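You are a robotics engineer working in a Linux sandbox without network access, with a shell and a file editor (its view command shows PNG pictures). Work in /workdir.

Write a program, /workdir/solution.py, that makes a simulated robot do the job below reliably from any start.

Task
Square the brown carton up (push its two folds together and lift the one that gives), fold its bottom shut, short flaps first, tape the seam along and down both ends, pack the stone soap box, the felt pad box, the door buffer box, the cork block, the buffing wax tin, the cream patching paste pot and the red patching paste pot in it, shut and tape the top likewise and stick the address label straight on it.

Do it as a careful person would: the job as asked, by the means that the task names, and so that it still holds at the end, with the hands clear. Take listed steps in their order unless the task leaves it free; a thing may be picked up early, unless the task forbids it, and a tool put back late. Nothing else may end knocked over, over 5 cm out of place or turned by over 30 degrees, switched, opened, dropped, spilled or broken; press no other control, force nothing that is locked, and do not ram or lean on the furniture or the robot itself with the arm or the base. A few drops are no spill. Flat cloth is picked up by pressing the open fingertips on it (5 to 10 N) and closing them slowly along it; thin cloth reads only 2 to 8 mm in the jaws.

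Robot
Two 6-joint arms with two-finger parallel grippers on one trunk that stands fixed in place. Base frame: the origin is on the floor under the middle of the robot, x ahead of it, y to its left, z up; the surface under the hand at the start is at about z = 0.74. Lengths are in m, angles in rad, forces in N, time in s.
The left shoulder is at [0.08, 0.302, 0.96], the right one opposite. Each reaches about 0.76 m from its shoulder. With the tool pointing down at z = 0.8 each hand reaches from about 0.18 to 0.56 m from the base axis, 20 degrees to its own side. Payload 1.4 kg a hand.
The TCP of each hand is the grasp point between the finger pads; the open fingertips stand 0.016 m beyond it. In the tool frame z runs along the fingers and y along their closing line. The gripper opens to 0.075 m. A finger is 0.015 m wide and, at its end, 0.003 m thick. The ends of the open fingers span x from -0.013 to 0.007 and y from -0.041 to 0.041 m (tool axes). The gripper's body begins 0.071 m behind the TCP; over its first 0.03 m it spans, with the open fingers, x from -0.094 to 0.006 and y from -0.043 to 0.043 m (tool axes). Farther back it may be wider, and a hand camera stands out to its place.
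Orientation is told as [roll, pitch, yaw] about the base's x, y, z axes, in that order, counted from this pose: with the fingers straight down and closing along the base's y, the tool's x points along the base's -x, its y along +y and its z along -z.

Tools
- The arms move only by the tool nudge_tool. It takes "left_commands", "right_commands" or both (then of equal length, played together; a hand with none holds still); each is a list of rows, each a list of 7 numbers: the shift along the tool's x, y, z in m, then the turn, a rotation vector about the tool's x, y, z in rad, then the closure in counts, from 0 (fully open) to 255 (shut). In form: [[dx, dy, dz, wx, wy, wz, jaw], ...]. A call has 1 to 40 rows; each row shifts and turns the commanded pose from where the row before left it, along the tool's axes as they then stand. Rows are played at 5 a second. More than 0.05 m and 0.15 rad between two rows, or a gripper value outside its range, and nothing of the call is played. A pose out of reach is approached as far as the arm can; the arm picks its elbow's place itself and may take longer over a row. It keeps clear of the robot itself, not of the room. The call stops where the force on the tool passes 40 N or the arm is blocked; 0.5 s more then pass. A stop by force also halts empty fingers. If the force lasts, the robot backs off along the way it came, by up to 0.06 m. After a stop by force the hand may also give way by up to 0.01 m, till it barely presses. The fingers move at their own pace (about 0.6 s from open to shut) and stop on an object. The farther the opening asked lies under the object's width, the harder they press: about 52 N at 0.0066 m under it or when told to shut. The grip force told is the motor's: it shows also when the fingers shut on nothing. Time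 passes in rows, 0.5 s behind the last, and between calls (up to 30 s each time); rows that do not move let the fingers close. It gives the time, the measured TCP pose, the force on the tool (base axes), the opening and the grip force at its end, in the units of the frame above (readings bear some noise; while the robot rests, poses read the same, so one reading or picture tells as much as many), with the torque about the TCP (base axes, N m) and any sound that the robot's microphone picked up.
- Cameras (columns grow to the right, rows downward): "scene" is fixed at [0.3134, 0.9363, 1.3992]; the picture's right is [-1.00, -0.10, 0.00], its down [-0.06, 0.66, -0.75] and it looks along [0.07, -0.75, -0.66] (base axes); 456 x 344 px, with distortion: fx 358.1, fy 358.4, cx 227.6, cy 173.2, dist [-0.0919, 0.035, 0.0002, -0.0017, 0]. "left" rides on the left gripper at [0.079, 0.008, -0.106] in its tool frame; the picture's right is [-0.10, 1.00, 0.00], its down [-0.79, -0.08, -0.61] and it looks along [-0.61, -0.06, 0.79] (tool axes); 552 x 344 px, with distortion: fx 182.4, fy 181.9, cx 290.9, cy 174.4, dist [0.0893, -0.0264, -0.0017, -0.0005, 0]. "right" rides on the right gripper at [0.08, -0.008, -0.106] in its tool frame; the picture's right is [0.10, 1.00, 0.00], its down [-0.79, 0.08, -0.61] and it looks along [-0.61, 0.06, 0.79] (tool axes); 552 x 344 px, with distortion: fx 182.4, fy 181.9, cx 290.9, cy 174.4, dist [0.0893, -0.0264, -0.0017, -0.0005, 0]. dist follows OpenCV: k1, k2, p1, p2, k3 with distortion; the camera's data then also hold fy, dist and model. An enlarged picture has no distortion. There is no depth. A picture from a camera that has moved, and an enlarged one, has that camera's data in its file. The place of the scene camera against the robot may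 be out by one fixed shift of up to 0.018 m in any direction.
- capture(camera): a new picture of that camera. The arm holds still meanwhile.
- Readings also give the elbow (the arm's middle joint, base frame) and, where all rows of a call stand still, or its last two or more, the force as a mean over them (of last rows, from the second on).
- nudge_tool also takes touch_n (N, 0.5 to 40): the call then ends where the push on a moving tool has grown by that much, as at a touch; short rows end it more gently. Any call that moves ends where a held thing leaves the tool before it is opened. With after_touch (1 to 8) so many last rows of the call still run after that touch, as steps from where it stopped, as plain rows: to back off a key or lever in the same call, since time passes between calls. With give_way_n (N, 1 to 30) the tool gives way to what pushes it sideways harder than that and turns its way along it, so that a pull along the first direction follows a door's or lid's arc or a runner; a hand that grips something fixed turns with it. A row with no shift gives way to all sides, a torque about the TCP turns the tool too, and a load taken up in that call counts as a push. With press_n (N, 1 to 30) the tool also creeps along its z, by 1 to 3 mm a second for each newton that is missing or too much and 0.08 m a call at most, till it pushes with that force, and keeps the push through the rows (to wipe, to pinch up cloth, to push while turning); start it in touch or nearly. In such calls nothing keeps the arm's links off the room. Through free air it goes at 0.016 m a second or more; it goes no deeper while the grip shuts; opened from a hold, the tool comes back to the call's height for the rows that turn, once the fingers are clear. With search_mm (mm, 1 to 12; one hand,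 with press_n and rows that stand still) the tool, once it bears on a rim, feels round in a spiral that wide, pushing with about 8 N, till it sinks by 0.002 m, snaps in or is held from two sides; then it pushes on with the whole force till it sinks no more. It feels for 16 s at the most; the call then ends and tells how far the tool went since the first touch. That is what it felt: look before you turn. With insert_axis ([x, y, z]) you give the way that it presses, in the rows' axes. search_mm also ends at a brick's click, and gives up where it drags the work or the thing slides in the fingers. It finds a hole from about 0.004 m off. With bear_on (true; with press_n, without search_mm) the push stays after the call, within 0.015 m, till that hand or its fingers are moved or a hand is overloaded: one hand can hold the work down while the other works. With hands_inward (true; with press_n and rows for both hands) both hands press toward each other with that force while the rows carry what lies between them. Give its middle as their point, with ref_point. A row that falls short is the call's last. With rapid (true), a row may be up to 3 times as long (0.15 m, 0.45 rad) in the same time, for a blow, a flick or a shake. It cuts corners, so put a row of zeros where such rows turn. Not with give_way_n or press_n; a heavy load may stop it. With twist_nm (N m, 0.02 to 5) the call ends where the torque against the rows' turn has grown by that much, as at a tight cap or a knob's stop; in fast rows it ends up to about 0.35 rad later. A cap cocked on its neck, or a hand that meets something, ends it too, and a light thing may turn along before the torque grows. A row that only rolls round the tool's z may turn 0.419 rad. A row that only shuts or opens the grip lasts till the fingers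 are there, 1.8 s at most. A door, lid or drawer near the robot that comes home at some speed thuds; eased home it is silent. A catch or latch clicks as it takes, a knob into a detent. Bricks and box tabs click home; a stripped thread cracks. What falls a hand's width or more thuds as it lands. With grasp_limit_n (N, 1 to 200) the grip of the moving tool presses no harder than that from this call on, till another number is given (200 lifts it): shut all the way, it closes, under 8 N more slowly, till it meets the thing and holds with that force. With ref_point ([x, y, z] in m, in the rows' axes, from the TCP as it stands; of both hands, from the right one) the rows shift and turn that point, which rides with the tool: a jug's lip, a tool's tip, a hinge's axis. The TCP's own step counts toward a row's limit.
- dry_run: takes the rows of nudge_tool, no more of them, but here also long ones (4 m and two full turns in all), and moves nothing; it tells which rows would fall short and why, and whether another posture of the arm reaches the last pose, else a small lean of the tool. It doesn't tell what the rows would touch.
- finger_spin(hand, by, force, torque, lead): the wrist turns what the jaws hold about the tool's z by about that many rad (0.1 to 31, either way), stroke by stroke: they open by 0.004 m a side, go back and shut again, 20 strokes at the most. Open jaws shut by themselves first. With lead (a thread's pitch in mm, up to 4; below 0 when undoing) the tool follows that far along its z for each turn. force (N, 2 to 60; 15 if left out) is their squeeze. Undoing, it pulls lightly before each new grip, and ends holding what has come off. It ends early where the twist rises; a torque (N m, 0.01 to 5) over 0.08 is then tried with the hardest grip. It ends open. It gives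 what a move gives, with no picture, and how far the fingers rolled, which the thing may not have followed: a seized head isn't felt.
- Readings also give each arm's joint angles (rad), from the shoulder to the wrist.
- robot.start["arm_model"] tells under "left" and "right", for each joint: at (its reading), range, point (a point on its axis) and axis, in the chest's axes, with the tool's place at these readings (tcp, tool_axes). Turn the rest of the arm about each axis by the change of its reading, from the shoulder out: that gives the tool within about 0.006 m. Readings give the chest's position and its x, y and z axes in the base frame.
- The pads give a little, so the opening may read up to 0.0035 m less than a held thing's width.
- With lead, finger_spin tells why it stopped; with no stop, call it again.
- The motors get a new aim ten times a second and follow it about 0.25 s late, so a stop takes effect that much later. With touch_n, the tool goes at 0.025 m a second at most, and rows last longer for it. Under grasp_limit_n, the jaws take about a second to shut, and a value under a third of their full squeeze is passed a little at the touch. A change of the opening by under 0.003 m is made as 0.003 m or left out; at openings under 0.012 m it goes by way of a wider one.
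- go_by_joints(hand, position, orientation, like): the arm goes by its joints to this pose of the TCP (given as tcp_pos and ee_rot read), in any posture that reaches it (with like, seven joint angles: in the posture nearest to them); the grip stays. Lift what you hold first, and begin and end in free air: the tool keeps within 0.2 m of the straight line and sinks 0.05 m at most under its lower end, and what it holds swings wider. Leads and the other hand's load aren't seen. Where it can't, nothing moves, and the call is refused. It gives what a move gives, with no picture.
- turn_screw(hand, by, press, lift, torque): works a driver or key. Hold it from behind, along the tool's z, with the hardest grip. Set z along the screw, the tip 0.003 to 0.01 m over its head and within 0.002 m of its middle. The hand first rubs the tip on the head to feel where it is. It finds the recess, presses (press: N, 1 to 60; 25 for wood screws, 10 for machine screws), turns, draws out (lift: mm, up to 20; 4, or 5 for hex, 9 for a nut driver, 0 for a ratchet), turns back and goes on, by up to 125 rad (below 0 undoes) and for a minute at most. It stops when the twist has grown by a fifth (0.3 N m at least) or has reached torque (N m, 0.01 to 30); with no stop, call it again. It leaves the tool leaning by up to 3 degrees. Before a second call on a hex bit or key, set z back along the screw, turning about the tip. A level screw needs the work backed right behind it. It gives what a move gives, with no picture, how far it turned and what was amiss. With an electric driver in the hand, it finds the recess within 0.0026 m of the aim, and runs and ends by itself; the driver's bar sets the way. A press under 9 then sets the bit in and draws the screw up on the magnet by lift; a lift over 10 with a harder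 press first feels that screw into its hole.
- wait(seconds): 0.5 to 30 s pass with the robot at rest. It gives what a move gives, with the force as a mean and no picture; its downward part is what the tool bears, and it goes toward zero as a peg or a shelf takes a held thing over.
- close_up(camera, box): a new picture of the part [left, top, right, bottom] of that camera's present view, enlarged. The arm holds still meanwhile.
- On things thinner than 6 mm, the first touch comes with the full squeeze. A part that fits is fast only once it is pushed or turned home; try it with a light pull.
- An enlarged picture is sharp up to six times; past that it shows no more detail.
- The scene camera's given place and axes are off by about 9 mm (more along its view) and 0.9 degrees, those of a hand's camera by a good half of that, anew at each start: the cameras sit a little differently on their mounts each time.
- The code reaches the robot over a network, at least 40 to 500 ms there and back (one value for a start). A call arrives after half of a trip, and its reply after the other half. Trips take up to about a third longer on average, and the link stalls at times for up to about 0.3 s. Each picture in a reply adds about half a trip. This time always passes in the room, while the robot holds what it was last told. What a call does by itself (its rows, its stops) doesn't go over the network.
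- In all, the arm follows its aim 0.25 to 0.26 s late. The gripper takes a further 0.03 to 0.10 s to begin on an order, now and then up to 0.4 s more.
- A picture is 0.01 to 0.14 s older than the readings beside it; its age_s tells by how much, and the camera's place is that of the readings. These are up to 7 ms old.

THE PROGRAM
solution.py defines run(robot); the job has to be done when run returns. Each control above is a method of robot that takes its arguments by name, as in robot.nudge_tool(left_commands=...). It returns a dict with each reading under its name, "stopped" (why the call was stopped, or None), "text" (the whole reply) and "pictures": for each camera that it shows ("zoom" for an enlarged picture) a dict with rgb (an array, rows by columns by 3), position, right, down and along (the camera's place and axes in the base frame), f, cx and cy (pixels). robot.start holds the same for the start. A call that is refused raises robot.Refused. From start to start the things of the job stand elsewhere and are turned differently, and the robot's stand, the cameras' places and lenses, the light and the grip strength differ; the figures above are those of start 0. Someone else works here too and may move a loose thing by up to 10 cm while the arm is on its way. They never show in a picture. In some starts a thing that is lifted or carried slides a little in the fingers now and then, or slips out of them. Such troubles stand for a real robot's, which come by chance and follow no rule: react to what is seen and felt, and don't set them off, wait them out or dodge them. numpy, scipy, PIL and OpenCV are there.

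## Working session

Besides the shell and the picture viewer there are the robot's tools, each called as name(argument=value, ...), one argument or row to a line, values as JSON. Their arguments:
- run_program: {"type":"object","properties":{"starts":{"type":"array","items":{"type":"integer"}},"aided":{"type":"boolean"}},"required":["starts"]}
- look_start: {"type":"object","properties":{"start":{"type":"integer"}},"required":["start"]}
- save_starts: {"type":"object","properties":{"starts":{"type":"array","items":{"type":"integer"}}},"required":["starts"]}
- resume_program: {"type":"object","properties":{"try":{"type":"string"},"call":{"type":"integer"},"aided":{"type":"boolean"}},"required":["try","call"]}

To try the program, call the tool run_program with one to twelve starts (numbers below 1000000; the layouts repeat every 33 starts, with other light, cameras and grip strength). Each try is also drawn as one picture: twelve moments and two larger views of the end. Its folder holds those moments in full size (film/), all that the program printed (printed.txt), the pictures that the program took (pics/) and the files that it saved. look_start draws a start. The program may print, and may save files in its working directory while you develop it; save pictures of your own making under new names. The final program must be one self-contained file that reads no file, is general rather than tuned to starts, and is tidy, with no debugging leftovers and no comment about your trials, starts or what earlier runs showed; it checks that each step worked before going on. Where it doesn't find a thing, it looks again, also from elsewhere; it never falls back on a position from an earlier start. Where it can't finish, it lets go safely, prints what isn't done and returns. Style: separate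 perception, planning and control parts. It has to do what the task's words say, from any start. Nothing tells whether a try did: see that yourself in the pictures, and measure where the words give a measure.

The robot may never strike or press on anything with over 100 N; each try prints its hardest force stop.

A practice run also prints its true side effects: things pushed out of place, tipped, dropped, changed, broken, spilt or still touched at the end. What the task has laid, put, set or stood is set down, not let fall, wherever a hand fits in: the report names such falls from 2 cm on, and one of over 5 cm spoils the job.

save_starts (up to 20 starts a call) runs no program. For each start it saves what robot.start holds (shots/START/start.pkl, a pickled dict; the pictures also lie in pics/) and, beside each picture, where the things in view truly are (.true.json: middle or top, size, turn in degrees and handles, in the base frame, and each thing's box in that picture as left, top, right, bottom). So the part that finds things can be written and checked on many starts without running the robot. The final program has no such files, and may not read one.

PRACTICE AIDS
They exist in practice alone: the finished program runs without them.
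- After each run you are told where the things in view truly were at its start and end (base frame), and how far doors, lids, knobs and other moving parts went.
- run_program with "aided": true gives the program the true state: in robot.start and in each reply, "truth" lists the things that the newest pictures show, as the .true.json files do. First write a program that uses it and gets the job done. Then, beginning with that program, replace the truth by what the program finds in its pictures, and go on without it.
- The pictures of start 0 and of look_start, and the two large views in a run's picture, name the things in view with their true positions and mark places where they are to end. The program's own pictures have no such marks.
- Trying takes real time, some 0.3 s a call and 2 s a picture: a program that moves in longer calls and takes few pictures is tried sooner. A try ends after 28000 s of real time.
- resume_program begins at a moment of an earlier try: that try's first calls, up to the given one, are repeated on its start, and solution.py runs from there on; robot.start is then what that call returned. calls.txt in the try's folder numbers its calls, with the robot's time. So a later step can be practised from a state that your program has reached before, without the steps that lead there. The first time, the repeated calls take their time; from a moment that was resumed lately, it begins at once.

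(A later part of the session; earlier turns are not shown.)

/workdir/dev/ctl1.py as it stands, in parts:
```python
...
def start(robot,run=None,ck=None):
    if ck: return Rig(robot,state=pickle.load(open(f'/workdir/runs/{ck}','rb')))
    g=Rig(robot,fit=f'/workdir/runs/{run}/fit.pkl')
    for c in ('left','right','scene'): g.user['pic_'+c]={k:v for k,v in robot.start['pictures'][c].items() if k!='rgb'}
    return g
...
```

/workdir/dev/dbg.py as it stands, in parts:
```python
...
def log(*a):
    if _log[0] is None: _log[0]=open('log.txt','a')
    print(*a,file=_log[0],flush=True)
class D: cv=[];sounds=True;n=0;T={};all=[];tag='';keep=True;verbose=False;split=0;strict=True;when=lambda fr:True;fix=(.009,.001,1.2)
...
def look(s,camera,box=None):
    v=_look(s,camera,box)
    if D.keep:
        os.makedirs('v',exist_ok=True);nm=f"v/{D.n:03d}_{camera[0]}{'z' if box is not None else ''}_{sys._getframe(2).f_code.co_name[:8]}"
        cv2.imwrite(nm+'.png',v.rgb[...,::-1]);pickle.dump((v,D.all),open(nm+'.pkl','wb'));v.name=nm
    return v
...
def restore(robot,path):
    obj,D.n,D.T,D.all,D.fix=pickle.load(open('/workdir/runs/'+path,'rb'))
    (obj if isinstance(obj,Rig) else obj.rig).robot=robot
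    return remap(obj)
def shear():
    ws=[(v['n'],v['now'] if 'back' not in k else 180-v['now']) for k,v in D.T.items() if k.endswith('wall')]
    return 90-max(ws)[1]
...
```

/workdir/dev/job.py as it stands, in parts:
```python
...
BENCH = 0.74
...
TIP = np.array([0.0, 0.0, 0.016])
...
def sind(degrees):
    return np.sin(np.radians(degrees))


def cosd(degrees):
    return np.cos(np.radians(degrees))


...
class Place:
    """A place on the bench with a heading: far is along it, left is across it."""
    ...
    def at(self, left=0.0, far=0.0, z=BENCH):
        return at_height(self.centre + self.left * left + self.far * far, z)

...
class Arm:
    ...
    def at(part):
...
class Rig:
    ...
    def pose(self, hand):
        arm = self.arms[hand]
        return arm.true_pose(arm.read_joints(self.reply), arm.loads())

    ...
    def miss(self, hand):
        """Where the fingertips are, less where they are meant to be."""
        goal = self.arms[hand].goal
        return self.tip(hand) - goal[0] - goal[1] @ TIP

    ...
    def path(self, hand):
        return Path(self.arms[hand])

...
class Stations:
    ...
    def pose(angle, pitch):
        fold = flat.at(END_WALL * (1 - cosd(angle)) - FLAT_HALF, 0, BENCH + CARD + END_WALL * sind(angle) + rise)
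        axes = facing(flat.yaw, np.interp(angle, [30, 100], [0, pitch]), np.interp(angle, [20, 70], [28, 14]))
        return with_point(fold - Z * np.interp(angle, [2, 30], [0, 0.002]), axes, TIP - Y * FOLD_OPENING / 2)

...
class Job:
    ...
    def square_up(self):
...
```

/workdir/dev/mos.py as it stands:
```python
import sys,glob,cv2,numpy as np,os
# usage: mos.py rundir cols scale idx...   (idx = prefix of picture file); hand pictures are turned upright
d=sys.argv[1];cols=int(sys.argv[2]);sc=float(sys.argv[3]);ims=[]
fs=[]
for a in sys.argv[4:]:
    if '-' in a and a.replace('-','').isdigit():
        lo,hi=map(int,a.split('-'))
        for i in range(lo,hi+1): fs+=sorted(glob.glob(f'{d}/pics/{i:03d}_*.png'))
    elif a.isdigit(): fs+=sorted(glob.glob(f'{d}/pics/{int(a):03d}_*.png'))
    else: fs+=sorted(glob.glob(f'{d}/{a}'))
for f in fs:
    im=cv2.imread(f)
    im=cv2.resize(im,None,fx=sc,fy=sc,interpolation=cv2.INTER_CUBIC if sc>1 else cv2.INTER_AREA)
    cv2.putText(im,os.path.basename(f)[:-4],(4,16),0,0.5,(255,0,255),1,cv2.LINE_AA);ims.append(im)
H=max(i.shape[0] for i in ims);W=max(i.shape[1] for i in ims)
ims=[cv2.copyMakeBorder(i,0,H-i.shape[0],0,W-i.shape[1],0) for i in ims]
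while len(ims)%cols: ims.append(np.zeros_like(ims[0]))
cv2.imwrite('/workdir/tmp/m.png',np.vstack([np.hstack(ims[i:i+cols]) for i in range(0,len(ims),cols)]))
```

View /workdir/runs/099_start73/film.png

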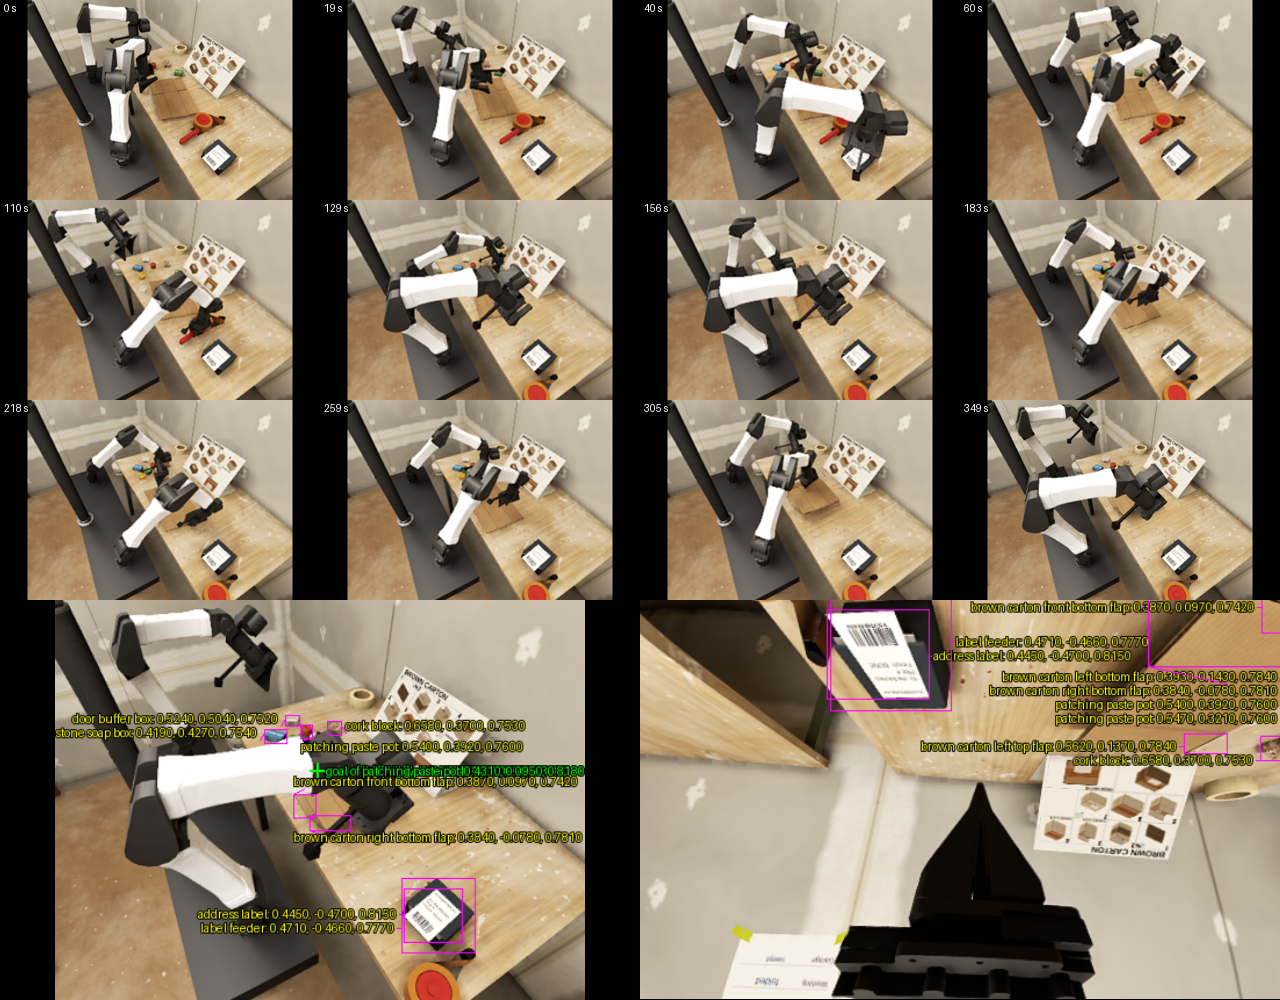

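```bash
cd /workdir; grep -H -A1 'push_folds' runs/09[129]_start*/log.txt runs/08[5-9]_start*/log.txt | grep -v '^--' | grep -v 'still flat' | sed 's/runs.//; s/.log.txt//' | cut -c1-200
```

```text
091_start60:#90 push_folds 0 False z-0.4 [ 0 27 12] s309 W=2.0 |[424, 51, 742] y-90 t0
091_start60:#99 push_folds 0.002 False z0.3 [-4 26  9] s310 W=2.0 |[423, 37, 742] y-89 t0
091_start60:#114 push_folds -0.002 True z-0.5 [ 2 -4  0] s355 [ 5  9 15] s323 W=52.9 |[433, 53, 742] y-90 t0
091_start60-#122 t=223 see<square_up bottom lying (432,50,0.1) s2 0.82/e0.65/v0.93 err(-2,3,1.2) |[435, 48, 742] y-89 t0
091_start62:#92 push_folds 0 True z-1.5 [ 2  2 -1] s350 [ 6 15 14] s317 W=52.9 |[468, 84, 742] y-89 t0
091_start62-#100 t=176 see<square_up bottom lying (464,81,1.1) s2 0.73/e0.62/v0.91 err(-5,4,0.0) |[468, 76, 742] y-89 t0
091_start65:#102 push_folds 0 True z-1.3 [ 4 -5 -2] s354 [ 7  8 14] s321 W=51.9 |[448, 70, 744] y-90 t2
091_start65-#110 t=226 see<square_up bottom lying (445,65,0.8)  0.77/e0.60/v0.93 err(-2,3,0.6) |[447, 63, 742] y-89 t0
092_start66:#84 push_folds 0 False z-0.6 [ 2 -1  2] s350 [-4 34  4] s261 W=2.0 |[471, 91, 742] y-92 t0
092_start66:#97 push_folds -0.002 True z-0.4 [ 5 -3  0] s352 [10 13 15] s317 W=54.3 |[468, 84, 744] y-90 t1
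092_start66-#105 t=220 see<raise_walls bottom lying (466,77,-0.2) s2 0.81/e0.64/v0.91 err(-1,2,0.5) |[468, 76, 742] y-90 t0
092_start67:#76 push_folds 0 True z-1.0 [2 1 0] s351 [ 6 11 10] s321 W=50.8 |[459, 80, 742] y-88 t0
092_start67-#84 t=170 see<raise_walls bottom lying (454,67,4.1) s2 0.77/e0.62/v0.91 err(-5,3,0.1) |[458, 62, 742] y-86 t0
092_start68:#94 push_folds 0 True z-0.6 [ 0 -4 -2] s356 [10 11 16] s322 W=53.8 |[474, 77, 743] y-93 t1
092_start68-#102 t=190 see<raise_walls bottom lying (472,65,-4.4) s2 0.82/e0.64/v0.93 err(-2,2,1.0) |[474, 63, 742] y-93 t0
092_start69:#127 push_folds 0 True z-0.9 [-1 -1  0] s352 [ 3 10 11] s320 W=51.0 |[456, 53, 742] y-91 t0
092_start69-#135 t=256 see<raise_walls bottom lying (452,47,-0.5) s4 0.82/e0.63/v0.92 err(-2,3,-0.1) |[455, 44, 742] y-91 t0
099_start70:#95 push_folds 0 True z-1.4 [ 2 -2  1] s354 [ 9 14 16] s319 W=53.8 |[447, 68, 742] y-86 t0
099_start70-#103 t=198 see<raise_walls bottom lying (442,71,3.1) s2 0.81/e0.64/v0.90 err(-4,5,0.6) |[447, 67, 742] y-86 t0
099_start71:#93 push_folds 0 True z-1.0 [ 2 -5  0] s355 [ 7 11 15] s320 W=53.4 |[472, 66, 742] y-85 t0
099_start71-#101 t=219 see<raise_walls bottom lying (468,60,5.2) s2 0.77/e0.63/v0.93 err(-2,4,0.6) |[472, 59, 742] y-84 t0
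099_start72:#107 push_folds 0 True z-0.7 [ 2 -2 -1] s357 [ 6  9 11] s324 W=51.4 |[424, 71, 743] y-90 t1
099_start72-#115 t=238 see<raise_walls bottom lying (420,60,0.8) s2 0.87/e0.62/v0.90 err(-1,3,0.5) |[423, 59, 742] y-89 t0
099_start73:#101 push_folds 0 False z-0.4 [-4 28 10] s305 W=2.0 |[476, 61, 742] y-92 t0
099_start73:#112 push_folds -0.002 False z0.4 [ 3 -1  0] s352 [ 11 -24  -1] s350 W=2.0 |[478, 55, 742] y-91 t0
099_start73:#122 push_folds 0.002 False z-0.2 [-5 29 10] s303 W=2.0 |[477, 36, 742] y-90 t0
099_start73:#137 push_folds -0.001 True z-0.0 [ 2 -2  0] s354 [ 6 10 11] s321 W=51.3 |[470, 55, 742] y-88 t0
099_start73-FAILED 2 square_up Trouble("the carton can't be made out")  0.50/e0.28/v0.90 0.50/e0.28/v0.90 0.56/e0.31/v0.92 0.55/e0.31/v0.92 0.53/e0.29/v0.87 0.51/e0.27/v0.94
085_start44:#92 push_folds 0 False W=2.0 |[474, 72, 742] y-89 t0
085_start44:#101 push_folds 0.002 True W=52.4 |[475, 74, 742] y-88 t0
085_start44-#109 t=250 see<square_up bottom lying (472,62,2.3) s3 0.79/e0.66/v0.92 err(-2,3,0.2) |[475, 60, 742] y-87 t0
085_start49:#91 push_folds 0 True W=51.4 |[454, 72, 743] y-92 t1
085_start49-#99 t=180 see<square_up bottom lying (452,59,-1.5) s2 0.81/e0.63/v0.92 err(-3,2,-0.1) |[454, 56, 742] y-92 t0
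085_start51:#101 push_folds 0 False W=2.0 |[465, 73, 742] y-86 t0
085_start51:#111 push_folds 0.002 True W=53.9 |[468, 75, 742] y-85 t0
085_start51-#119 t=234 see<square_up bottom lying (465,70,4.9) s4 0.76/e0.63/v0.94 err(-2,3,0.6) |[468, 68, 742] y-85 t0
085_start55:#103 push_folds 0 False W=2.0 |[464, 60, 742] y-89 t0
085_start55:#113 push_folds 0.002 True W=52.0 |[465, 64, 743] y-89 t1
085_start55-#121 t=235 see<square_up bottom lying (459,46,3.3) s4 0.75/e0.63/v0.93 err(-2,4,0.5) |[463, 44, 742] y-86 t0
087_start59:#113 push_folds 0 True z-0.9 [ 1 -5  0] s354 [ 8  8 11] s324 W=51.2 |[468, 74, 742] y-90 t0
087_start59-#121 t=241 see<square_up bottom lying (469,75,0.0) s4 0.70/e0.60/v0.89 err(-6,-1,0.2) |[468, 68, 742] y-90 t0
087_start60:#90 push_folds 0 False z-0.4 [-2 28 11] s309 W=2.0 |[430, 54, 742] y-91 t0
087_start60:#99 push_folds 0.002 False z-0.2 [-3 27 11] s310 W=2.0 |[430, 38, 742] y-90 t0
087_start60:#114 push_folds -0.002 True z-0.6 [ 1 -2 -2] s355 [ 3 12 15] s321 W=53.8 |[437, 54, 744] y-90 t1
087_start60-#122 t=221 see<square_up bottom lying (434,51,-0.2) s2 0.82/e0.65/v0.92 err(-2,4,0.5) |[438, 49, 742] y-90 t0
087_start62:#89 push_folds 0 True z-1.4 [ 0  0 -1] s351 [ 5 13 12] s318 W=53.3 |[467, 82, 745] y-90 t2
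087_start62-#97 t=173 see<square_up bottom lying (464,79,0.4) s3 0.75/e0.63/v0.91 err(-4,3,0.7) |[467, 75, 742] y-89 t0
087_start65:#94 push_folds 0 True z-0.9 [ 2 -4 -2] s354 [10 12 15] s319 W=53.7 |[448, 71, 743] y-92 t0
087_start65-#102 t=213 see<square_up bottom lying (443,60,-0.2) s-0 0.78/e0.62/v0.92 err(-2,3,0.4) |[446, 58, 742] y-90 t0
089_start59:#102 push_folds 0 True z-1.9 [-1 -1 -1] s353 [ 5 15 14] s319 W=53.4 |[471, 82, 743] y-90 t1
089_start59-#110 t=221 see<square_up bottom lying (470,82,0.5)  0.66/e0.54/v0.88 err(-9,1,-0.5) |[471, 73, 742] y-90 t0
089_start60:#92 push_folds 0 True z-0.5 [ 2 -3 -1] s356 [ 5  7 10] s325 W=50.7 |[425, 67, 742] y-90 t0
089_start60-#100 t=178 see<square_up bottom lying (423,63,-0.4) s2 0.83/e0.64/v0.91 err(-2,3,0.7) |[425, 61, 742] y-90 t0
089_start62:#89 push_folds 0 True z-1.2 [-1  1 -1] s350 [ 5 15 14] s317 W=53.1 |[467, 82, 743] y-88 t1
089_start62-#97 t=172 see<square_up bottom lying (463,79,2.1) s2 0.74/e0.63/v0.91 err(-5,4,0.1) |[467, 74, 742] y-88 t0
089_start65:#102 push_folds 0 True z-0.8 [-1 -4 -2] s354 [ 4  9 12] s322 W=52.0 |[447, 70, 743] y-91 t0
089_start65-#110 t=226 see<square_up bottom lying (444,65,-1.0) s2 0.78/e0.61/v0.92 err(-2,4,0.4) |[447, 63, 742] y-91 t0
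```

```bash
cd /workdir; cat src/20_control.py
```

```text
# ======================================================================================================================
# Control
# ======================================================================================================================

FRICTION_LAG = rad([0.25, 0.15, 0.3, 0.7, 0.55, 0.55])      # how far each motor trails its aim,
LOAD_LAG = rad([0.05, 0.08, 0.1, 0.1, 0.1, 0.1])            # and how much more for each N m that it bears
MOTOR_STIFFNESS = np.array([80, 80, 80, 10, 10, 10.0])      # N m / rad
FULL_GRIP = 200


class Trouble(Exception):
    """A step that didn't work and couldn't be put right."""


class Stopped(Trouble):
    """A move that was cut short."""


class Dropped(Stopped):
    """The held thing has left the hand."""

    def __init__(self, hand):
        super().__init__(f'what the {hand} hand held has left it')
        self.hand = hand


class View:
    """One picture with its camera's lens and place."""

    def __init__(self, picture, camera):
        self.camera = camera
        self.rgb = np.ascontiguousarray(picture['rgb'])
        self.position = np.array(picture['position'], float)
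        u, _, v = np.linalg.svd(np.array([picture['right'], picture['down'], picture['along']], float).T)
        self.axes = u @ v
        self.lens = np.array([[picture['f'], 0, picture['cx']], [0, picture.get('fy', picture['f']), picture['cy']],
                              [0, 0, 1.0]])
        self.distortion = np.array(picture.get('dist', np.zeros(5)), float)
        self.joints = self.loads = self.opening = self.tool = self.other_arm = None

    def pixels(self, local):
        depth = np.maximum(local[..., 2], 1e-4)
        x, y = local[..., 0] / depth, local[..., 1] / depth
        r2 = np.minimum(x * x + y * y, 3.6)
        k1, k2, p1, p2, k3 = self.distortion
        gain = 1 + r2 * (k1 + r2 * (k2 + r2 * k3))
        u = x * gain + 2 * p1 * x * y + p2 * (r2 + 2 * x * x)
        v = y * gain + p1 * (r2 + 2 * y * y) + 2 * p2 * x * y
        return np.stack([self.lens[0, 0] * u + self.lens[0, 2], self.lens[1, 1] * v + self.lens[1, 2]], -1)

    def project(self, points):
        return self.pixels((np.asarray(points, float) - self.position) @ self.axes)

    def local_rays(self, pixels):
        pixels = np.asarray(pixels, float).reshape(-1, 1, 2)
        flat = cv2.undistortPointsIter(pixels, self.lens, self.distortion, None, None, (3, 30, 1e-8)).reshape(-1, 2)
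        return np.column_stack([flat, np.ones(len(flat))])

    def on_level(self, pixels, z):
        rays = self.local_rays(pixels) @ self.axes.T
        return self.position + rays * ((z - self.position[2]) / rays[:, 2])[:, None]

    def sample(self, points, image=None, smooth=cv2.INTER_LINEAR):
        """The picture (or an image of its size) at a 2-D array of points of the room; zero outside the view."""
        pixels = self.project(points).astype(np.float32)
        pixels[(points - self.position) @ self.axes[:, 2] < 0.01] = -10
        return cv2.remap(self.rgb if image is None else image, pixels[..., 0], pixels[..., 1], smooth)


class Arm:
    """One arm: how its readings differ from the truth, and what it was last told."""

    def __init__(self, hand, start):
        self.hand = hand
        self.offset = np.zeros(6)
        self.give = rad([0.0, 0.02, 0.17, 0.08, 0.0, 0.12])
        self.play = np.zeros(6)
        self.aim = self.read_pose(start)
        camera = View(start['pictures'][hand], hand)
        self.mount = self.aim[1].T @ (camera.position - self.aim[0]), self.aim[1].T @ camera.axes
        self.goal = self.aim
        self.lag, self.trim = np.zeros(6), np.zeros(6)
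        self.opening = OPEN
        self.push, self.push_point = ZERO, TIP
        self.carried = []

    def read_pose(self, reply):
        axes = Rotation.from_euler('xyz', reply[self.hand + '_ee_rot']).as_matrix() @ DOWN
        return np.array(reply[self.hand + '_tcp_pos'], float), axes

    def read_joints(self, reply):
        return (solve_arm(self.hand, self.read_pose(reply))[0] + np.delete(reply[self.hand + '_joint angles'], 2)) / 2

    def loads(self):
        return [(self.push, self.push_point)] + self.carried

    def bending(self, q, loads):
        """True joint angles less the read ones, the moment on each joint, and the loads' share of the motors' torque."""
        weight, exerted = joint_torques(self.hand, q, loads)
        moment = weight - exerted
        return self.offset + self.give * moment + self.play * np.tanh(moment / 0.05), moment, exerted

    def true_pose(self, q, loads):
        return chain(self.hand, q + self.bending(q, loads)[0])[2]

    def place_camera(self, view):
        view.tool = position, axes = self.true_pose(view.joints, view.loads)
        view.position, view.axes = position + axes @ self.mount[0], axes @ self.mount[1]

    def row_to(self, pose, opening, push):
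        """The nudge_tool row that brings the tool to a true pose, allowing for sag, friction and the loads."""
        self.opening, self.push = opening, push
        q = solve_arm(self.hand, pose)[0]
        self.lag = np.clip(self.lag + (q - solve_arm(self.hand, self.goal)[0]) / 0.003, -1, 1)
        bending, moment, exerted = self.bending(q, self.loads())
        aim = q - bending + self.lag * (FRICTION_LAG + LOAD_LAG * np.abs(moment)) + self.trim + exerted / MOTOR_STIFFNESS
        position, axes = chain(self.hand, np.clip(aim, LIMITS[:, 0] + 0.015, LIMITS[:, 1] - 0.015))[2]
        shift, turn = self.aim[1].T @ (position - self.aim[0]), rotvec(self.aim[1].T @ axes)
        part = min(1.0, 0.0495 / (norm(shift) + 1e-9), 0.149 / (norm(turn) + 1e-9))
        shift, turn = shift * part, turn * part
        self.aim = self.aim[0] + self.aim[1] @ shift, self.aim[1] @ turned(turn)
        self.goal = pose
        return [*map(float, shift), *map(float, turn), int(np.clip(round(255 * (1 - opening / OPEN)), 0, 255))]


def swing_poses(hand, start, goal, step, turn):
    """Through free air: the TCP goes straight while the wrist turns the way that its joints allow."""
    first, last = solve_arm(hand, start)[0], solve_arm(hand, goal)[0]

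    def at(part):
        by_joints = chain(hand, first + (last - first) * part)[2]
        straight = start[0] + (goal[0] - start[0]) * part
        for blend in (1.0, 0.66, 0.33):
            found = by_joints[0] + (straight - by_joints[0]) * blend, by_joints[1]
            if reach_margin(hand, found) > 0.04:
                return found
        return by_joints

    marks = [start] + [at(part) for part in np.linspace(0, 1, 13)[1:-1]] + [goal]
    cost = np.cumsum([0] + [max(norm(b[0] - a[0]) / step, angle_between(a[1], b[1]) / turn, 1e-6)
                            for a, b in zip(marks, marks[1:])])
    rows = int(np.ceil(cost[-1]))
    places = np.interp(np.arange(1, rows + 1) / rows * cost[-1], cost, np.arange(len(marks)))
    lower = np.minimum(places.astype(int), len(marks) - 2)
    return [between(marks[i], marks[i + 1], place - i) for i, place in zip(lower, places)]


class Path:
    """A way for one hand, row by row; each row is (pose, opening, push)."""

    def __init__(self, arm):
        self.hand = arm.hand
        self.pose, self.opening, self.push = arm.goal, arm.opening, arm.push
        self.rows = []

    def row(self, i):
        return self.rows[min(i, len(self.rows) - 1)]

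    def through(self, poses, opening=None, push=None):
        """Rows at these poses, over which the push changes evenly; a new opening is asked for at once."""
        first = self.push
        self.opening = self.opening if opening is None else opening
        self.push = first if push is None else np.asarray(push, float)
        for i, pose in enumerate(poses):
            self.rows.append((pose, self.opening, first + (self.push - first) * (i + 1) / len(poses)))
        self.pose = poses[-1]
        return self

    def line(self, pose, step=0.03, turn=0.11, rows=1, **changes):
        pose = np.asarray(pose[0], float), pose[1]
        rows = max(rows, int(np.ceil(norm(pose[0] - self.pose[0]) / step)),
                   int(np.ceil(angle_between(pose[1], self.pose[1]) / turn)))
        return self.through([between(self.pose, pose, (i + 1) / rows) for i in range(rows)], **changes)

    def by(self, shift, **options):
        return self.line(shifted(self.pose, shift), **options)

    def hold(self, rows=1, **changes):
        return self.through([self.pose] * rows, **changes)

    def swing(self, pose, step=0.04, **changes):
        return self.through(swing_poses(self.hand, self.pose, (np.asarray(pose[0], float), pose[1]), step, 0.135), **changes)


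class Rig:
    """The robot, spoken to in true poses."""

    def __init__(self, robot):
        self.robot = robot
        self.reply = robot.start
        self.arms = {hand: Arm(hand, robot.start) for hand in HANDS}
        self.lenses = {camera: View(picture, camera) for camera, picture in robot.start['pictures'].items()}

    def call(self, tool, **arguments):
        reply = getattr(self.robot, tool)(**arguments)
        if 'left_tcp_pos' in reply:
            self.reply = reply
        return reply

    def pose(self, hand):
        arm = self.arms[hand]
        return arm.true_pose(arm.read_joints(self.reply), arm.loads())

    def tip(self, hand):
        position, axes = self.pose(hand)
        return position + axes @ TIP

    def miss(self, hand):
        """Where the fingertips are, less where they are meant to be."""
        goal = self.arms[hand].goal
        return self.tip(hand) - goal[0] - goal[1] @ TIP

    def width(self, hand):
        return self.reply[hand + '_gripper_width']

    def path(self, hand):
        return Path(self.arms[hand])

    def play(self, *paths, **options):
        """Play the paths together. Raises Stopped where they are cut short."""
        rows = np.arange(max(len(path.rows) for path in paths) + 1)
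        while len(rows):
            batch = np.array_split(rows, np.ceil(len(rows) / 40))[0]
            commands = {path.hand + '_commands': [self.arms[path.hand].row_to(*path.row(i)) for i in batch] for path in paths}
            reply = self.call('nudge_tool', **commands, **options)
            reason = reply['stopped'] or next((f'out of reach: {text}' for key, text in reply.items() if 'out of reach' in key), '')
            halt = re.search(r'row (\d+)', reply['stopped'] or '')
            batch = batch[:max(1, int(halt[1]))] if halt else batch
            for path in paths if reason else ():
                self.start_afresh(path.hand, path.row(batch[-1])[1])
            for hand, arm in self.arms.items():
                if self.width(hand) < 0.012 and (arm.carried or f'({hand} hand): the held thing left' in reason):
                    raise Dropped(hand)
            if reason and 'the held thing left' not in reason:       # that alarm also comes when a thing shifts in the jaws
                raise Stopped(reason)
            rows = rows[len(batch):]

    def start_afresh(self, hand, opening):
        """After a call that was cut short, the robot's aim is where the hand stands."""
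        arm = self.arms[hand]
        arm.aim, arm.opening, arm.push = arm.read_pose(self.reply), opening, ZERO
        arm.lag, arm.trim = np.zeros(6), np.zeros(6)
        arm.goal = self.pose(hand)

    def settle(self, *hands, tolerance=0.002, tries=2):
        """In free air: correct what is left between the pose asked for and the pose read."""
        for _ in range(tries):
            off = [hand for hand in hands if norm(self.miss(hand)) > tolerance]
            if not off:
                return
            for hand in off:
                arm = self.arms[hand]
                error = solve_arm(hand, arm.goal)[0] - solve_arm(hand, self.pose(hand))[0]
                large = np.abs(error) > 0.002
                arm.trim = arm.trim + np.where(large & (np.sign(error) * arm.lag > 0.9), 0.8 * error, 0)
                arm.lag = np.where(large, np.sign(error), arm.lag)
            self.play(*[self.path(hand).hold() for hand in off])

    def wait(self, seconds):
        self.call('wait', seconds=seconds)

    def look(self, camera, box=None):
        """A new picture, or an enlarged part [left, top, right, bottom] of the camera's view."""
        if box is None:
            view = View(self.call('capture', camera=camera)['pictures'][camera], camera)
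        else:
            view = View(self.call('close_up', camera=camera, box=[int(v) for v in box])['pictures']['zoom'], camera)
        return self.placed(view) if camera in HANDS else view

    def placed(self, view):
        """A hand camera's view, given the place that this camera truly has now."""
        hand, other = view.camera, HANDS[view.camera == 'left']
        arm = self.arms[hand]
        view.joints, view.loads, view.opening = arm.read_joints(self.reply), arm.loads(), self.width(hand)
        view.other_arm = arm_balls(other, self.pose(other), hand_hull(self.width(other)))
        arm.place_camera(view)
        return view
```

```bash
cd /workdir; cat src/15_things.py; python3 dev/mos.py runs/099_start73 2 1 'v/14[45]*.png'
```

```text
# The carton: half the distances between its walls' middles, and its other sizes.
HALF_LENGTH, HALF_WIDTH, WALL, FLAP, CARD = 0.112, 0.0765, 0.101, 0.0755, 0.0035
END_WALL = 0.15
SHORT_FLAPS, LONG_FLAPS = ('left', 'right'), ('far', 'near')
RIM = {'bottom': BENCH + 0.1765, 'top': BENCH + 0.1045}           # the long flaps' hinges while that end is up
SHORT_DROP = 0.004                                                # the short flaps' hinges lie that much lower
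FLAT_HALF, FLAT_TOP = 0.185, BENCH + 0.011                        # the flat carton
FLAT_WALL = 0.075                                                 # how far left of its middle is that of its lower long wall

# The tape gun lying on its side, as (left, far) from its roll's middle; far is from the handle to the roll.
HANDLE_LEFT, HANDLE_HEIGHT, GUN_HEIGHT = -0.027, BENCH + 0.025, BENCH + 0.029
CARRY_GRIP, WORK_GRIP = -0.10, -0.085
ROLLER_AT, ROLLER = (-0.060, 0.107), 0.0115
ROLL, HUB, ROLL_TOP = 0.054, 0.036, BENCH + 0.053
GUN_WEIGHT, GOOD_WEIGHT = 4.0, 0.8
TAIL = 0.055                                                      # how far the tape runs down each end

# The label on its feeder, whose middle lies beyond the label's.
LABEL_LENGTH, LABEL_WIDTH, FEEDER_TOP, FEEDER_BEYOND = 0.114, 0.076, BENCH + 0.075, 0.0265

# The bench, and the leaflet that leans back on it.
BENCH_HALF, BOARD_LENGTH, BOARD_LEAN, BOARD_TOP = 0.654, 0.42, 0.135, BENCH + 0.265


class Place:
    """A place on the bench with a heading: far is along it, left is across it."""

    def __init__(self, centre, yaw):
        self.centre, self.yaw = at_height(centre, BENCH), float(yaw)
        self.far, self.left = heading(yaw), heading(yaw + 90)

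    def at(self, left=0.0, far=0.0, z=BENCH):
        return at_height(self.centre + self.left * left + self.far * far, z)

    def moved(self, left=0.0, far=0.0):
        return Place(self.at(left, far), self.yaw)

    def near(self, other, distance, degrees, period=360):
        return norm(other.centre - self.centre) < distance and abs(wrap(other.yaw - self.yaw, period)) < degrees

    def toward(self, other, part):
        return Place(self.centre + (other.centre - self.centre) * part, self.yaw + wrap(other.yaw - self.yaw) * part)


class Bench(Place):
    """The bench, from the middle of its near edge."""

    def inside(self, points):
        """How far points lie inside its near edge and its ends."""
        return np.minimum((points - self.centre) @ self.far, BENCH_HALF - np.abs((points - self.centre) @ self.left))


class Block:
    """An upright box on the bench that the arms keep clear of; its upright edges may be rounded."""

    def __init__(self, place, half_left, half_far, top, rounding=0.0):
        self.place, self.half, self.top, self.rounding = place, np.array([half_left, half_far]), top, rounding

    def level_distances(self, points):
        offsets = points - self.place.centre
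        beyond = np.abs(np.stack([offsets @ self.place.left, offsets @ self.place.far], -1)) - self.half + self.rounding
        return np.linalg.norm(np.maximum(beyond, 0), axis=-1) + np.minimum(beyond.max(-1), 0) - self.rounding

    def distances(self, points):
        level, up = self.level_distances(points), points[..., 2] - self.top
        return np.hypot(np.maximum(level, 0), np.maximum(up, 0)) + np.minimum(np.maximum(level, up), 0)


class Board(Block):
    """The leaflet: its face leans back from its lower edge."""

    def __init__(self, edge):
        super().__init__(edge.moved(0, 0.095), BOARD_LENGTH / 2, 0.1, BOARD_TOP)
        self.behind = Block(edge.moved(0, 0.3), BOARD_LENGTH / 2 + 0.01, 0.31, BOARD_TOP)
        self.front = min(edge.at(side * BOARD_LENGTH / 2)[0] for side in (-1, 1))

    def distances(self, points):
        back = np.interp(points[..., 2:], [BENCH, BOARD_TOP], [0, 0.85 * BOARD_LEAN])
        return super().distances(points - self.place.far * back)


class Carton:
    """The squared carton. Its open end is up or, while it lies, toward the robot.

    end is 'bottom' or 'top': which that end is. Its flaps' angles are counted inward from straight."""

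    def __init__(self, place, end, lying, **angles):
        self.place, self.end, self.lying = place, end, lying
        self.angles = {'shear': 0.0, 'left': 0.0, 'right': 0.0, 'far': 0.0, 'near': 0.0, **angles}

    def changed(self, place=None, **angles):
        return Carton(place or self.place, self.end, self.lying, **{**self.angles, **angles})

    def is_tube(self):
        """Whether no flap keeps it square yet."""
        return self.end == 'bottom' and self.angles['left'] < 45

    def is_shut(self):
        return self.angles['far'] == self.angles['near'] == 90

    def encloses(self, place):
        return Block(self.place, HALF_LENGTH, HALF_WIDTH, BENCH).level_distances(place.centre) < 0

    def block(self):
        if self.lying:
            return Block(self.place, HALF_LENGTH + 0.005, WALL / 2 + FLAP, BENCH + 2 * HALF_WIDTH + CARD)
        flaps = [self.angles[name] for name in SHORT_FLAPS + LONG_FLAPS]
        return Block(self.place, HALF_LENGTH + 0.004 + FLAP * sind(max(0, -min(flaps))), HALF_WIDTH + 0.004,
                     RIM[self.end] + CARD + FLAP * max(0, *cosd(flaps)))

    def panels(self):
        """Each wall and flap: its name, its corners (far, left, z), and which of its edges show."""
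        left = HALF_LENGTH + 0.001
        far, skew = HALF_WIDTH * cosd(self.angles['shear']) + 0.001, HALF_WIDTH * sind(self.angles['shear'])
        ring = np.array([(far, left + skew, 0), (far, skew - left, 0), (-far, -left - skew, 0), (-far, left - skew, 0)])
        rim, panels = RIM[self.end], []
        for i, name in enumerate(('far', 'right', 'near', 'left')):
            a, b, angle = ring[i], ring[(i + 1) % 4], self.angles[name]
            hinge, bent = Z * (rim - SHORT_DROP * (i % 2) * (not self.is_shut())), abs(angle) > 15
            flap = FLAP * (Z * cosd(angle) + unit(cross(b - a, Z)) * sind(angle))
            panels.append(('wall', [a + Z * BENCH, b + Z * BENCH, b + hinge, a + hinge], (0, 1, 2, 3) if bent else (0, 1, 3)))
            panels.append((name, [a + hinge, b + hinge, b + hinge + flap, a + hinge + flap], () if self.is_shut() else (1, 2, 3)))
        if self.lying:
            panels = [(name, [(rim - WALL / 2 - z, y, BENCH + far + 0.001 + x) for x, y, z in corners], edges)
                      for name, corners, edges in panels]
        elif self.end == 'top':
            panels.append(('floor', ring + Z * (BENCH + 0.004), ()))
        return panels


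class Good:
    """One of the things to pack. Its place's heading is along its length."""

    def __init__(self, name, colour, length, width, height):
        self.name, self.colour, self.round = name, colour, length == width
        self.length, self.width, self.height = length, width, height

    def __str__(self):
        return self.name

    def block(self, place):
        return Block(place, self.width / 2, self.length / 2, BENCH + self.height, self.round * self.width / 2)

    def outline(self, place, z):
        turns = np.arange(0, 360, 15) if self.round else (45, 135, 225, 315)
        size = 0.5 if self.round else 0.5 ** 0.5
        return np.array([place.at(size * self.width * sind(turn), size * self.length * cosd(turn), z) for turn in turns])


SOAP, FELT, BUFFERS, CORK, TIN, CREAM_POT, RED_POT = GOODS = [
    Good('stone soap box', 'blue', 0.075, 0.048, 0.028), Good('felt pad box', 'green', 0.062, 0.045, 0.032),
    Good('door buffer box', 'white', 0.055, 0.04, 0.025), Good('cork block', 'cork', 0.07, 0.045, 0.026),
    Good('buffing wax tin', 'yellow', 0.054, 0.054, 0.03), Good('cream patching paste pot', 'cream', 0.046, 0.046, 0.04),
    Good('red patching paste pot', 'clay', 0.046, 0.046, 0.04)]
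TRUNK = Block(Place(ZERO, 0), 0.42, 0.15, 0.9)
SHOULDERS = {hand: Block(Place(shoulder_of(hand), 0), 0.08, 0.08, 1.3, 0.08) for hand in HANDS}


def block_of(thing, place):
    """The block that a good, the 'flat' carton, the 'gun' or the 'label' on its feeder takes up."""
    if thing == 'flat':
        return Block(place, FLAT_HALF, WALL / 2 + FLAP, FLAT_TOP - 0.003)
    if thing == 'gun':
        return Block(place.moved(-0.008, -0.036), 0.063, 0.154, ROLL_TOP + 0.005, 0.03)
    if thing == 'label':
        return Block(place.moved(0, FEEDER_BEYOND - 0.012), 0.06, 0.073, FEEDER_TOP)
    return thing.block(place)
```

View /workdir/tmp/m.png

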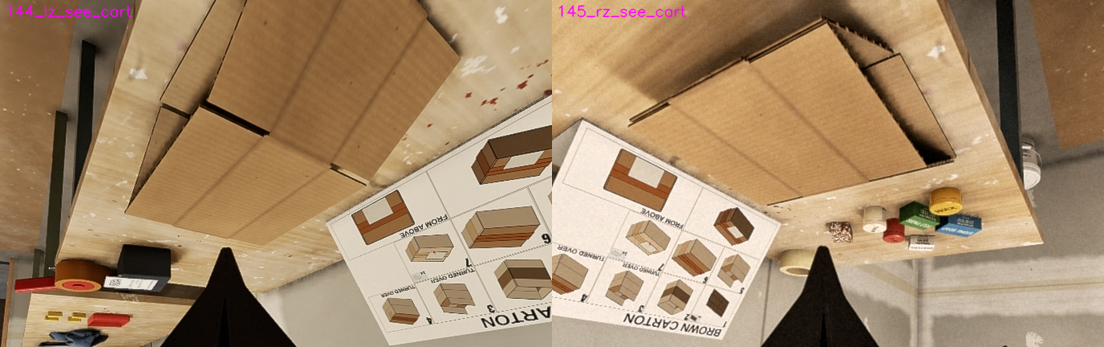

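```bash
cd /workdir; grep -n 'def fit_carton' -A48 src/40_eyes.py; cat > solution.py <<'E'
import sys; sys.path.insert(0,'/workdir/dev')
from dbg import *
import dbg
def run(robot):
    j=restore(robot,'099_start73/ck_01.pkl')
    D.verbose=('raise_walls','set_walls');D.split=2
    def each(s,tag,hs):
        k=D.keep;D.keep=False;s.look('scene');D.keep=k
        t=D.T['brown carton'];p=Place(t['centre'],t['yaw']+90);w=90-shear()
        fold=p.at(-.112+.153*-cosd(w)*-1*0-0+0,0,BENCH)
        pos,R=s.pose('right');a=pos+R@(TIP-Y*.011);b=pos+R@(TIP+Y*.011)
        corner=p.at(-.112-.153*cosd(w),0,BENCH+.002+.153*sind(w))
        f=lambda v:(np.array([(v-corner)@p.left,(v-corner)[2]])*1e3).round().astype(int)
        log(tag,'W%.0f'%w,'y%.0f t%d'%(t['centre'][1]*1e3,t['tilt']),'tips',f(a),f(b),'e',(s.miss('right')*1e3).round().astype(int),'F',np.round(s.reply['right_wrist_force']).astype(int))
    D.each=each
    j.square_up()
E
grep CKPT runs/099_start73/log.txt
```

```text
381:def fit_carton(carton, sights, reach, swing, flaps):
382-    """The carton as these pictures show it, and how well it fits. flaps gives the range of those whose angle isn't known."""
383-    def placed(trials, reach, swing):
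384-        fits = [(trial, fit(carton_shape(trial), sights, trial.place, reach, swing)) for trial in trials]
385-        trial, found = max(fits, key=lambda pair: pair[1].score)
386-        return trial.changed(found.place), found
387-
388-    def flap_score(name, angle):
389-        return Match(carton_shape(carton.changed(**{name: angle}), name), sights, carton.place).best(0, 0, 0.003).score
390-
391-    tube = carton.is_tube()
392-    carton, found = placed([carton.changed(shear=shear) for shear in (range(-32, 17, 8) if tube else [0])], reach, swing)
393-    for _ in range(2):
394-        for name, (low, high) in flaps.items():
395-            carton = carton.changed(**{name: max(np.arange(low, high + 1, 2), key=lambda angle: flap_score(name, angle))})
396-        carton, found = placed([carton.changed(shear=carton.angles['shear'] + more) for more in ((0, -2, 2) if tube else [0])], 0.008, 3)
397-    return carton, found
398-
399-
400-def find_bench(sights):
401-    marks = (0.22, 0.45), (0.22, 0.25), (0.22, -0.35), (0.45, 0.65), (0.45, -0.65)
402-    place = fit(bench_shape(), [sight for mark in marks for sight in clearest(sights, at_height(mark, BENCH), 2)],
403-                Place((0.26, 0), 0), 0.13, 4).place
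404-    return Bench(place.centre, place.yaw)
405-
406-
407-def find_board(sights):
408-    ahead = [sight for sight in sights if sight.view.axes[0, 2] > 0.55 and sight.view.position[2] > 0.98]
409-    found = fit(board_shape(), ahead, Place((0.72, 0.03), 0), 0.3, 20)
410-    return Board(found.place) if found.edges > 0.4 else None
411-
412-
413-def in_slot(good, place, floor, sight):
414-    """Whether a picture into the carton shows a good standing on a floor of that height, at about this place."""
415-    return fit(FIGURES[good].shape, [sight.raised(BENCH - floor)], place, 0.025, min(FIGURES[good].swing, 20)).beats(0.4)
416-
417-
418-def tape_cover(carton, sight, side):
419-    """The part that is taped of the seam (side 0), or of the strip down the left (1) or the right end (-1).
420-
421-    The tape is a deeper orange than the card beside it, whatever the light."""
422-    top = RIM[carton.end] + CARD
423-    if side:
424-        line = [(side * (HALF_LENGTH + CARD), top - down) for down in np.linspace(0.012, 0.036, 7)]
425-    else:
426-        line = [(left, top) for left in np.linspace(-0.1, 0.1, 21)]
427-    points = np.array([[carton.place.at(left, far, z) for far in (-0.055, -0.008, 0.008, 0.055)] for left, z in line])
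428-    depth = sight.view.sample(points, sight.colours()[..., 1:].sum(2))
429-    seen = sight.view.sample(points, sight.clear).all(1)
CKPT 00 call 50 t 67.9
CKPT 01 call 86 t 171.1
```

resume_program(
  try="099_start73",
  call=86,
  aided=true,
)

```text
start 73: the program ran to its end; ended at 277 s after 68 calls; force stops 0; side effects: none; picture: runs/100_start73/film.png
truly, at the start (base frame, m): stone soap box middle [0.419, 0.427, 0.754], turned -51.0 degrees; brown carton inside top [0.481, 0.113, 0.818], turned -105.0 degrees; felt pad box middle [0.675, 0.214, 0.756], turned -42.0 degrees; door buffer box middle [0.524, 0.504, 0.752], turned -29.0 degrees; cork block middle [0.658, 0.37, 0.753], turned -25.0 degrees; buffing wax tin middle [0.406, 0.314, 0.755], turned -174.0 degrees; patching paste pot middle [0.351, 0.163, 0.76], turned -162.0 degrees; patching paste pot middle [0.54, 0.392, 0.76], turned 91.0 degrees; address label middle [0.445, -0.47, 0.815], turned -82.0 degrees; brown carton back bottom flap middle [0.399, -0.02, 0.751], turned to 0.0 degrees (shut 90.0, open 0.0); brown carton left bottom flap middle [0.451, 0.157, 0.748], turned to 0.0 degrees (shut 90.0, open 0.0); brown carton front bottom flap middle [0.438, 0.124, 0.742], turned to 0.0 degrees (shut 90.0, open 0.0); brown carton back wall middle [0.485, -0.043, 0.751], turned to 178.0 degrees (shut 90.0, open 0.0); brown carton left wall middle [0.533, 0.135, 0.748], turned to 2.0 degrees (shut 90.0, open 0.0); brown carton back top flap middle [0.571, -0.067, 0.751], turned to 0.0 degrees (shut 90.0, open 0.0); brown carton left top flap middle [0.615, 0.113, 0.748], turned to 0.0 degrees (shut 90.0, open 0.0)
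truly, at the end (base frame, m): brown carton middle [0.477, 0.059, 0.742], turned -96.0 degrees; stone soap box middle [0.419, 0.427, 0.754], turned -51.0 degrees; brown carton inside top [0.432, 0.064, 0.818], turned -96.0 degrees; door buffer box middle [0.524, 0.504, 0.752], turned -29.0 degrees; cork block middle [0.658, 0.37, 0.753], turned -25.0 degrees; buffing wax tin middle [0.406, 0.314, 0.755], turned -174.0 degrees; patching paste pot middle [0.547, 0.321, 0.76], turned -133.0 degrees; address label middle [0.445, -0.47, 0.815], turned -82.0 degrees; brown carton back bottom flap middle [0.389, 0.077, 0.895], turned to 0.0 degrees (shut 90.0, open 0.0); brown carton left bottom flap middle [0.405, 0.184, 0.818], turned to -0.0 degrees (shut 90.0, open 0.0); brown carton back wall middle [0.478, 0.067, 0.895], turned to 87.0 degrees (shut 90.0, open 0.0); brown carton left wall middle [0.49, 0.174, 0.818], turned to 93.0 degrees (shut 90.0, open 0.0); brown carton right bottom flap middle [0.38, -0.039, 0.818], turned to 0.0 degrees (shut 90.0, open 0.0); brown carton right wall middle [0.465, -0.048, 0.819], turned to 93.0 degrees (shut 90.0, open 0.0); brown carton front bottom flap middle [0.388, 0.069, 0.742], turned to 0.1 degrees (shut 90.0, open 0.0); brown carton back top flap middle [0.566, 0.057, 0.895], turned to 0.0 degrees (shut 90.0, open 0.0)
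truly, parts that move: brown carton back bottom flap turns from 90 (shut) to 0 (open) degrees: 0 at the start, 0 to 0 on the way, 0 at the end; brown carton left bottom flap turns from 90 (shut) to 0 (open) degrees: 0 at the start, 0 to 0 on the way, -0 at the end; brown carton front bottom flap turns from 90 (shut) to 0 (open) degrees: 0 at the start, 0 to 0.1 on the way, 0.1 at the end; brown carton back wall turns from 90 (shut) to 0 (open) degrees: 178 at the start, 45 to 178 on the way, 87 at the end; brown carton left wall turns from 90 (shut) to 0 (open) degrees: 2 at the start, 2 to 135 on the way, 93 at the end; brown carton back top flap turns from 90 (shut) to 0 (open) degrees: 0 at the start, 0 to 0 on the way, 0 at the end; brown carton left top flap turns from 90 (shut) to 0 (open) degrees: 0 at the start, 0 to 0 on the way, 0 at the end; brown carton right bottom flap turns from 90 (shut) to 0 (open) degrees: -0 at the start, -0 to -0 on the way, 0 at the end
```

```bash
cd /workdir; cut -c1-170 runs/100_start73/log.txt
```

```text
#89 still flat 1.00/v0.90 (507,42,-11.0) d6,1 z0
#94 still flat 1.07/v0.84 (475,4,-3.6) d24,-4 z0
#99 still flat 1.07/v0.84 (472,1,-3.1) d20,-3 z0
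#106 push_folds 0 True z-0.5 [-1 -2 -2] s354 [ 7 11 12] s320 W=52.3 |[479, 81, 742] y-92 t0
 .2 W58 y81 t0 tips [ 7 -2] [28  5] e [6 3 4] F [ 8 -4  5]
 .4 W68 y81 t0 tips [ 6 -1] [27  4] e [6 3 4] F [ 1 -4  1]
 .6 W76 y81 t1 tips [ 5 -1] [26  4] e [ 5 -1  2] F [ 7 -1  5]
 .8 W90 y80 t1 tips [4 0] [25  5] e [-1  6  3] F [6 1 7]
 .10 W95 y80 t1 tips [3 0] [24  6] e [-4  7  2] F [2 1 6]
 .2 W94 y82 t0 tips [4 0] [26  6] e [-3  8  2] F [3 0 6]
 .4 W94 y82 t0 tips [4 0] [26  6] e [-3  8  2] F [3 0 7]
 .6 W94 y82 t0 tips [4 1] [26  6] e [-3  8  2] F [3 0 6]
 .8 W94 y82 t0 tips [4 0] [25  6] e [-3  8  2] F [3 1 6]
 .10 W94 y82 t0 tips [4 0] [25  6] e [-3  8  2] F [3 0 6]
 .2 W105 y82 t0 tips [4 1] [25  7] e [-6 10  1] F [ 1 -1  6]
 .4 W114 y82 t0 tips [3 2] [24  7] e [-7  7  0] F [-6 -5  2]
 .6 W123 y82 t0 tips [3 2] [24  8] e [-7  6 -1] F [-7 -5  2]
 .8 W133 y82 t0 tips [2 4] [23  9] e [-7  5 -3] F [-6 -6  2]
 .10 W135 y82 t0 tips [4 3] [25  8] e [ 6 -8 10] F [-5 -6  5]
 .2 W135 y82 t0 tips [2 4] [23  8] e [1 0 0] F [6 6 3]
 .4 W128 y76 t0 tips [1 3] [22  8] e [-5  3 -5] F [7 8 2]
 .6 W117 y76 t0 tips [2 2] [23  7] e [-2  4 -2] F [6 6 2]
 .8 W106 y76 t0 tips [2 1] [23  6] e [-1  3  0] F [6 5 2]
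 .10 W106 y76 t0 tips [2 2] [23  7] e [-1  4  1] F [4 4 0]
 .12 W93 y76 t0 tips [23  8] [44 13] e [-4  2 -3] F [ 4  4 -2]
 .14 W93 y76 t0 tips [15 29] [37 33] e [-1  3  3] F [ 0  0 -3]
#154 t=276 see<raise_walls bottom lying (479,79,-4.2) s4 0.80/e0.65/v0.91 err(-3,2,0.9) |[481, 76, 742] y-93 t0
```

```bash
cd /workdir; cat > solution.py <<'E'
import sys; sys.path.insert(0,'/workdir/dev')
from dbg import *
def run(robot):
    for cam in ('scene','right','left'):
        r=robot.capture(camera=cam)
        cv2.imwrite(cam+'.png',r['pictures'][cam]['rgb'][...,::-1])
        log([(t['name'][13:],t.get('now'),t.get('centre'),t.get('tilt')) for t in r['truth'] if 'wall' in t['name'] or t['name']=='brown carton'])
    log({k:v for k,v in robot.start.items() if k.startswith('right') or k=='clock'})
E
```

```text
(no output)
```

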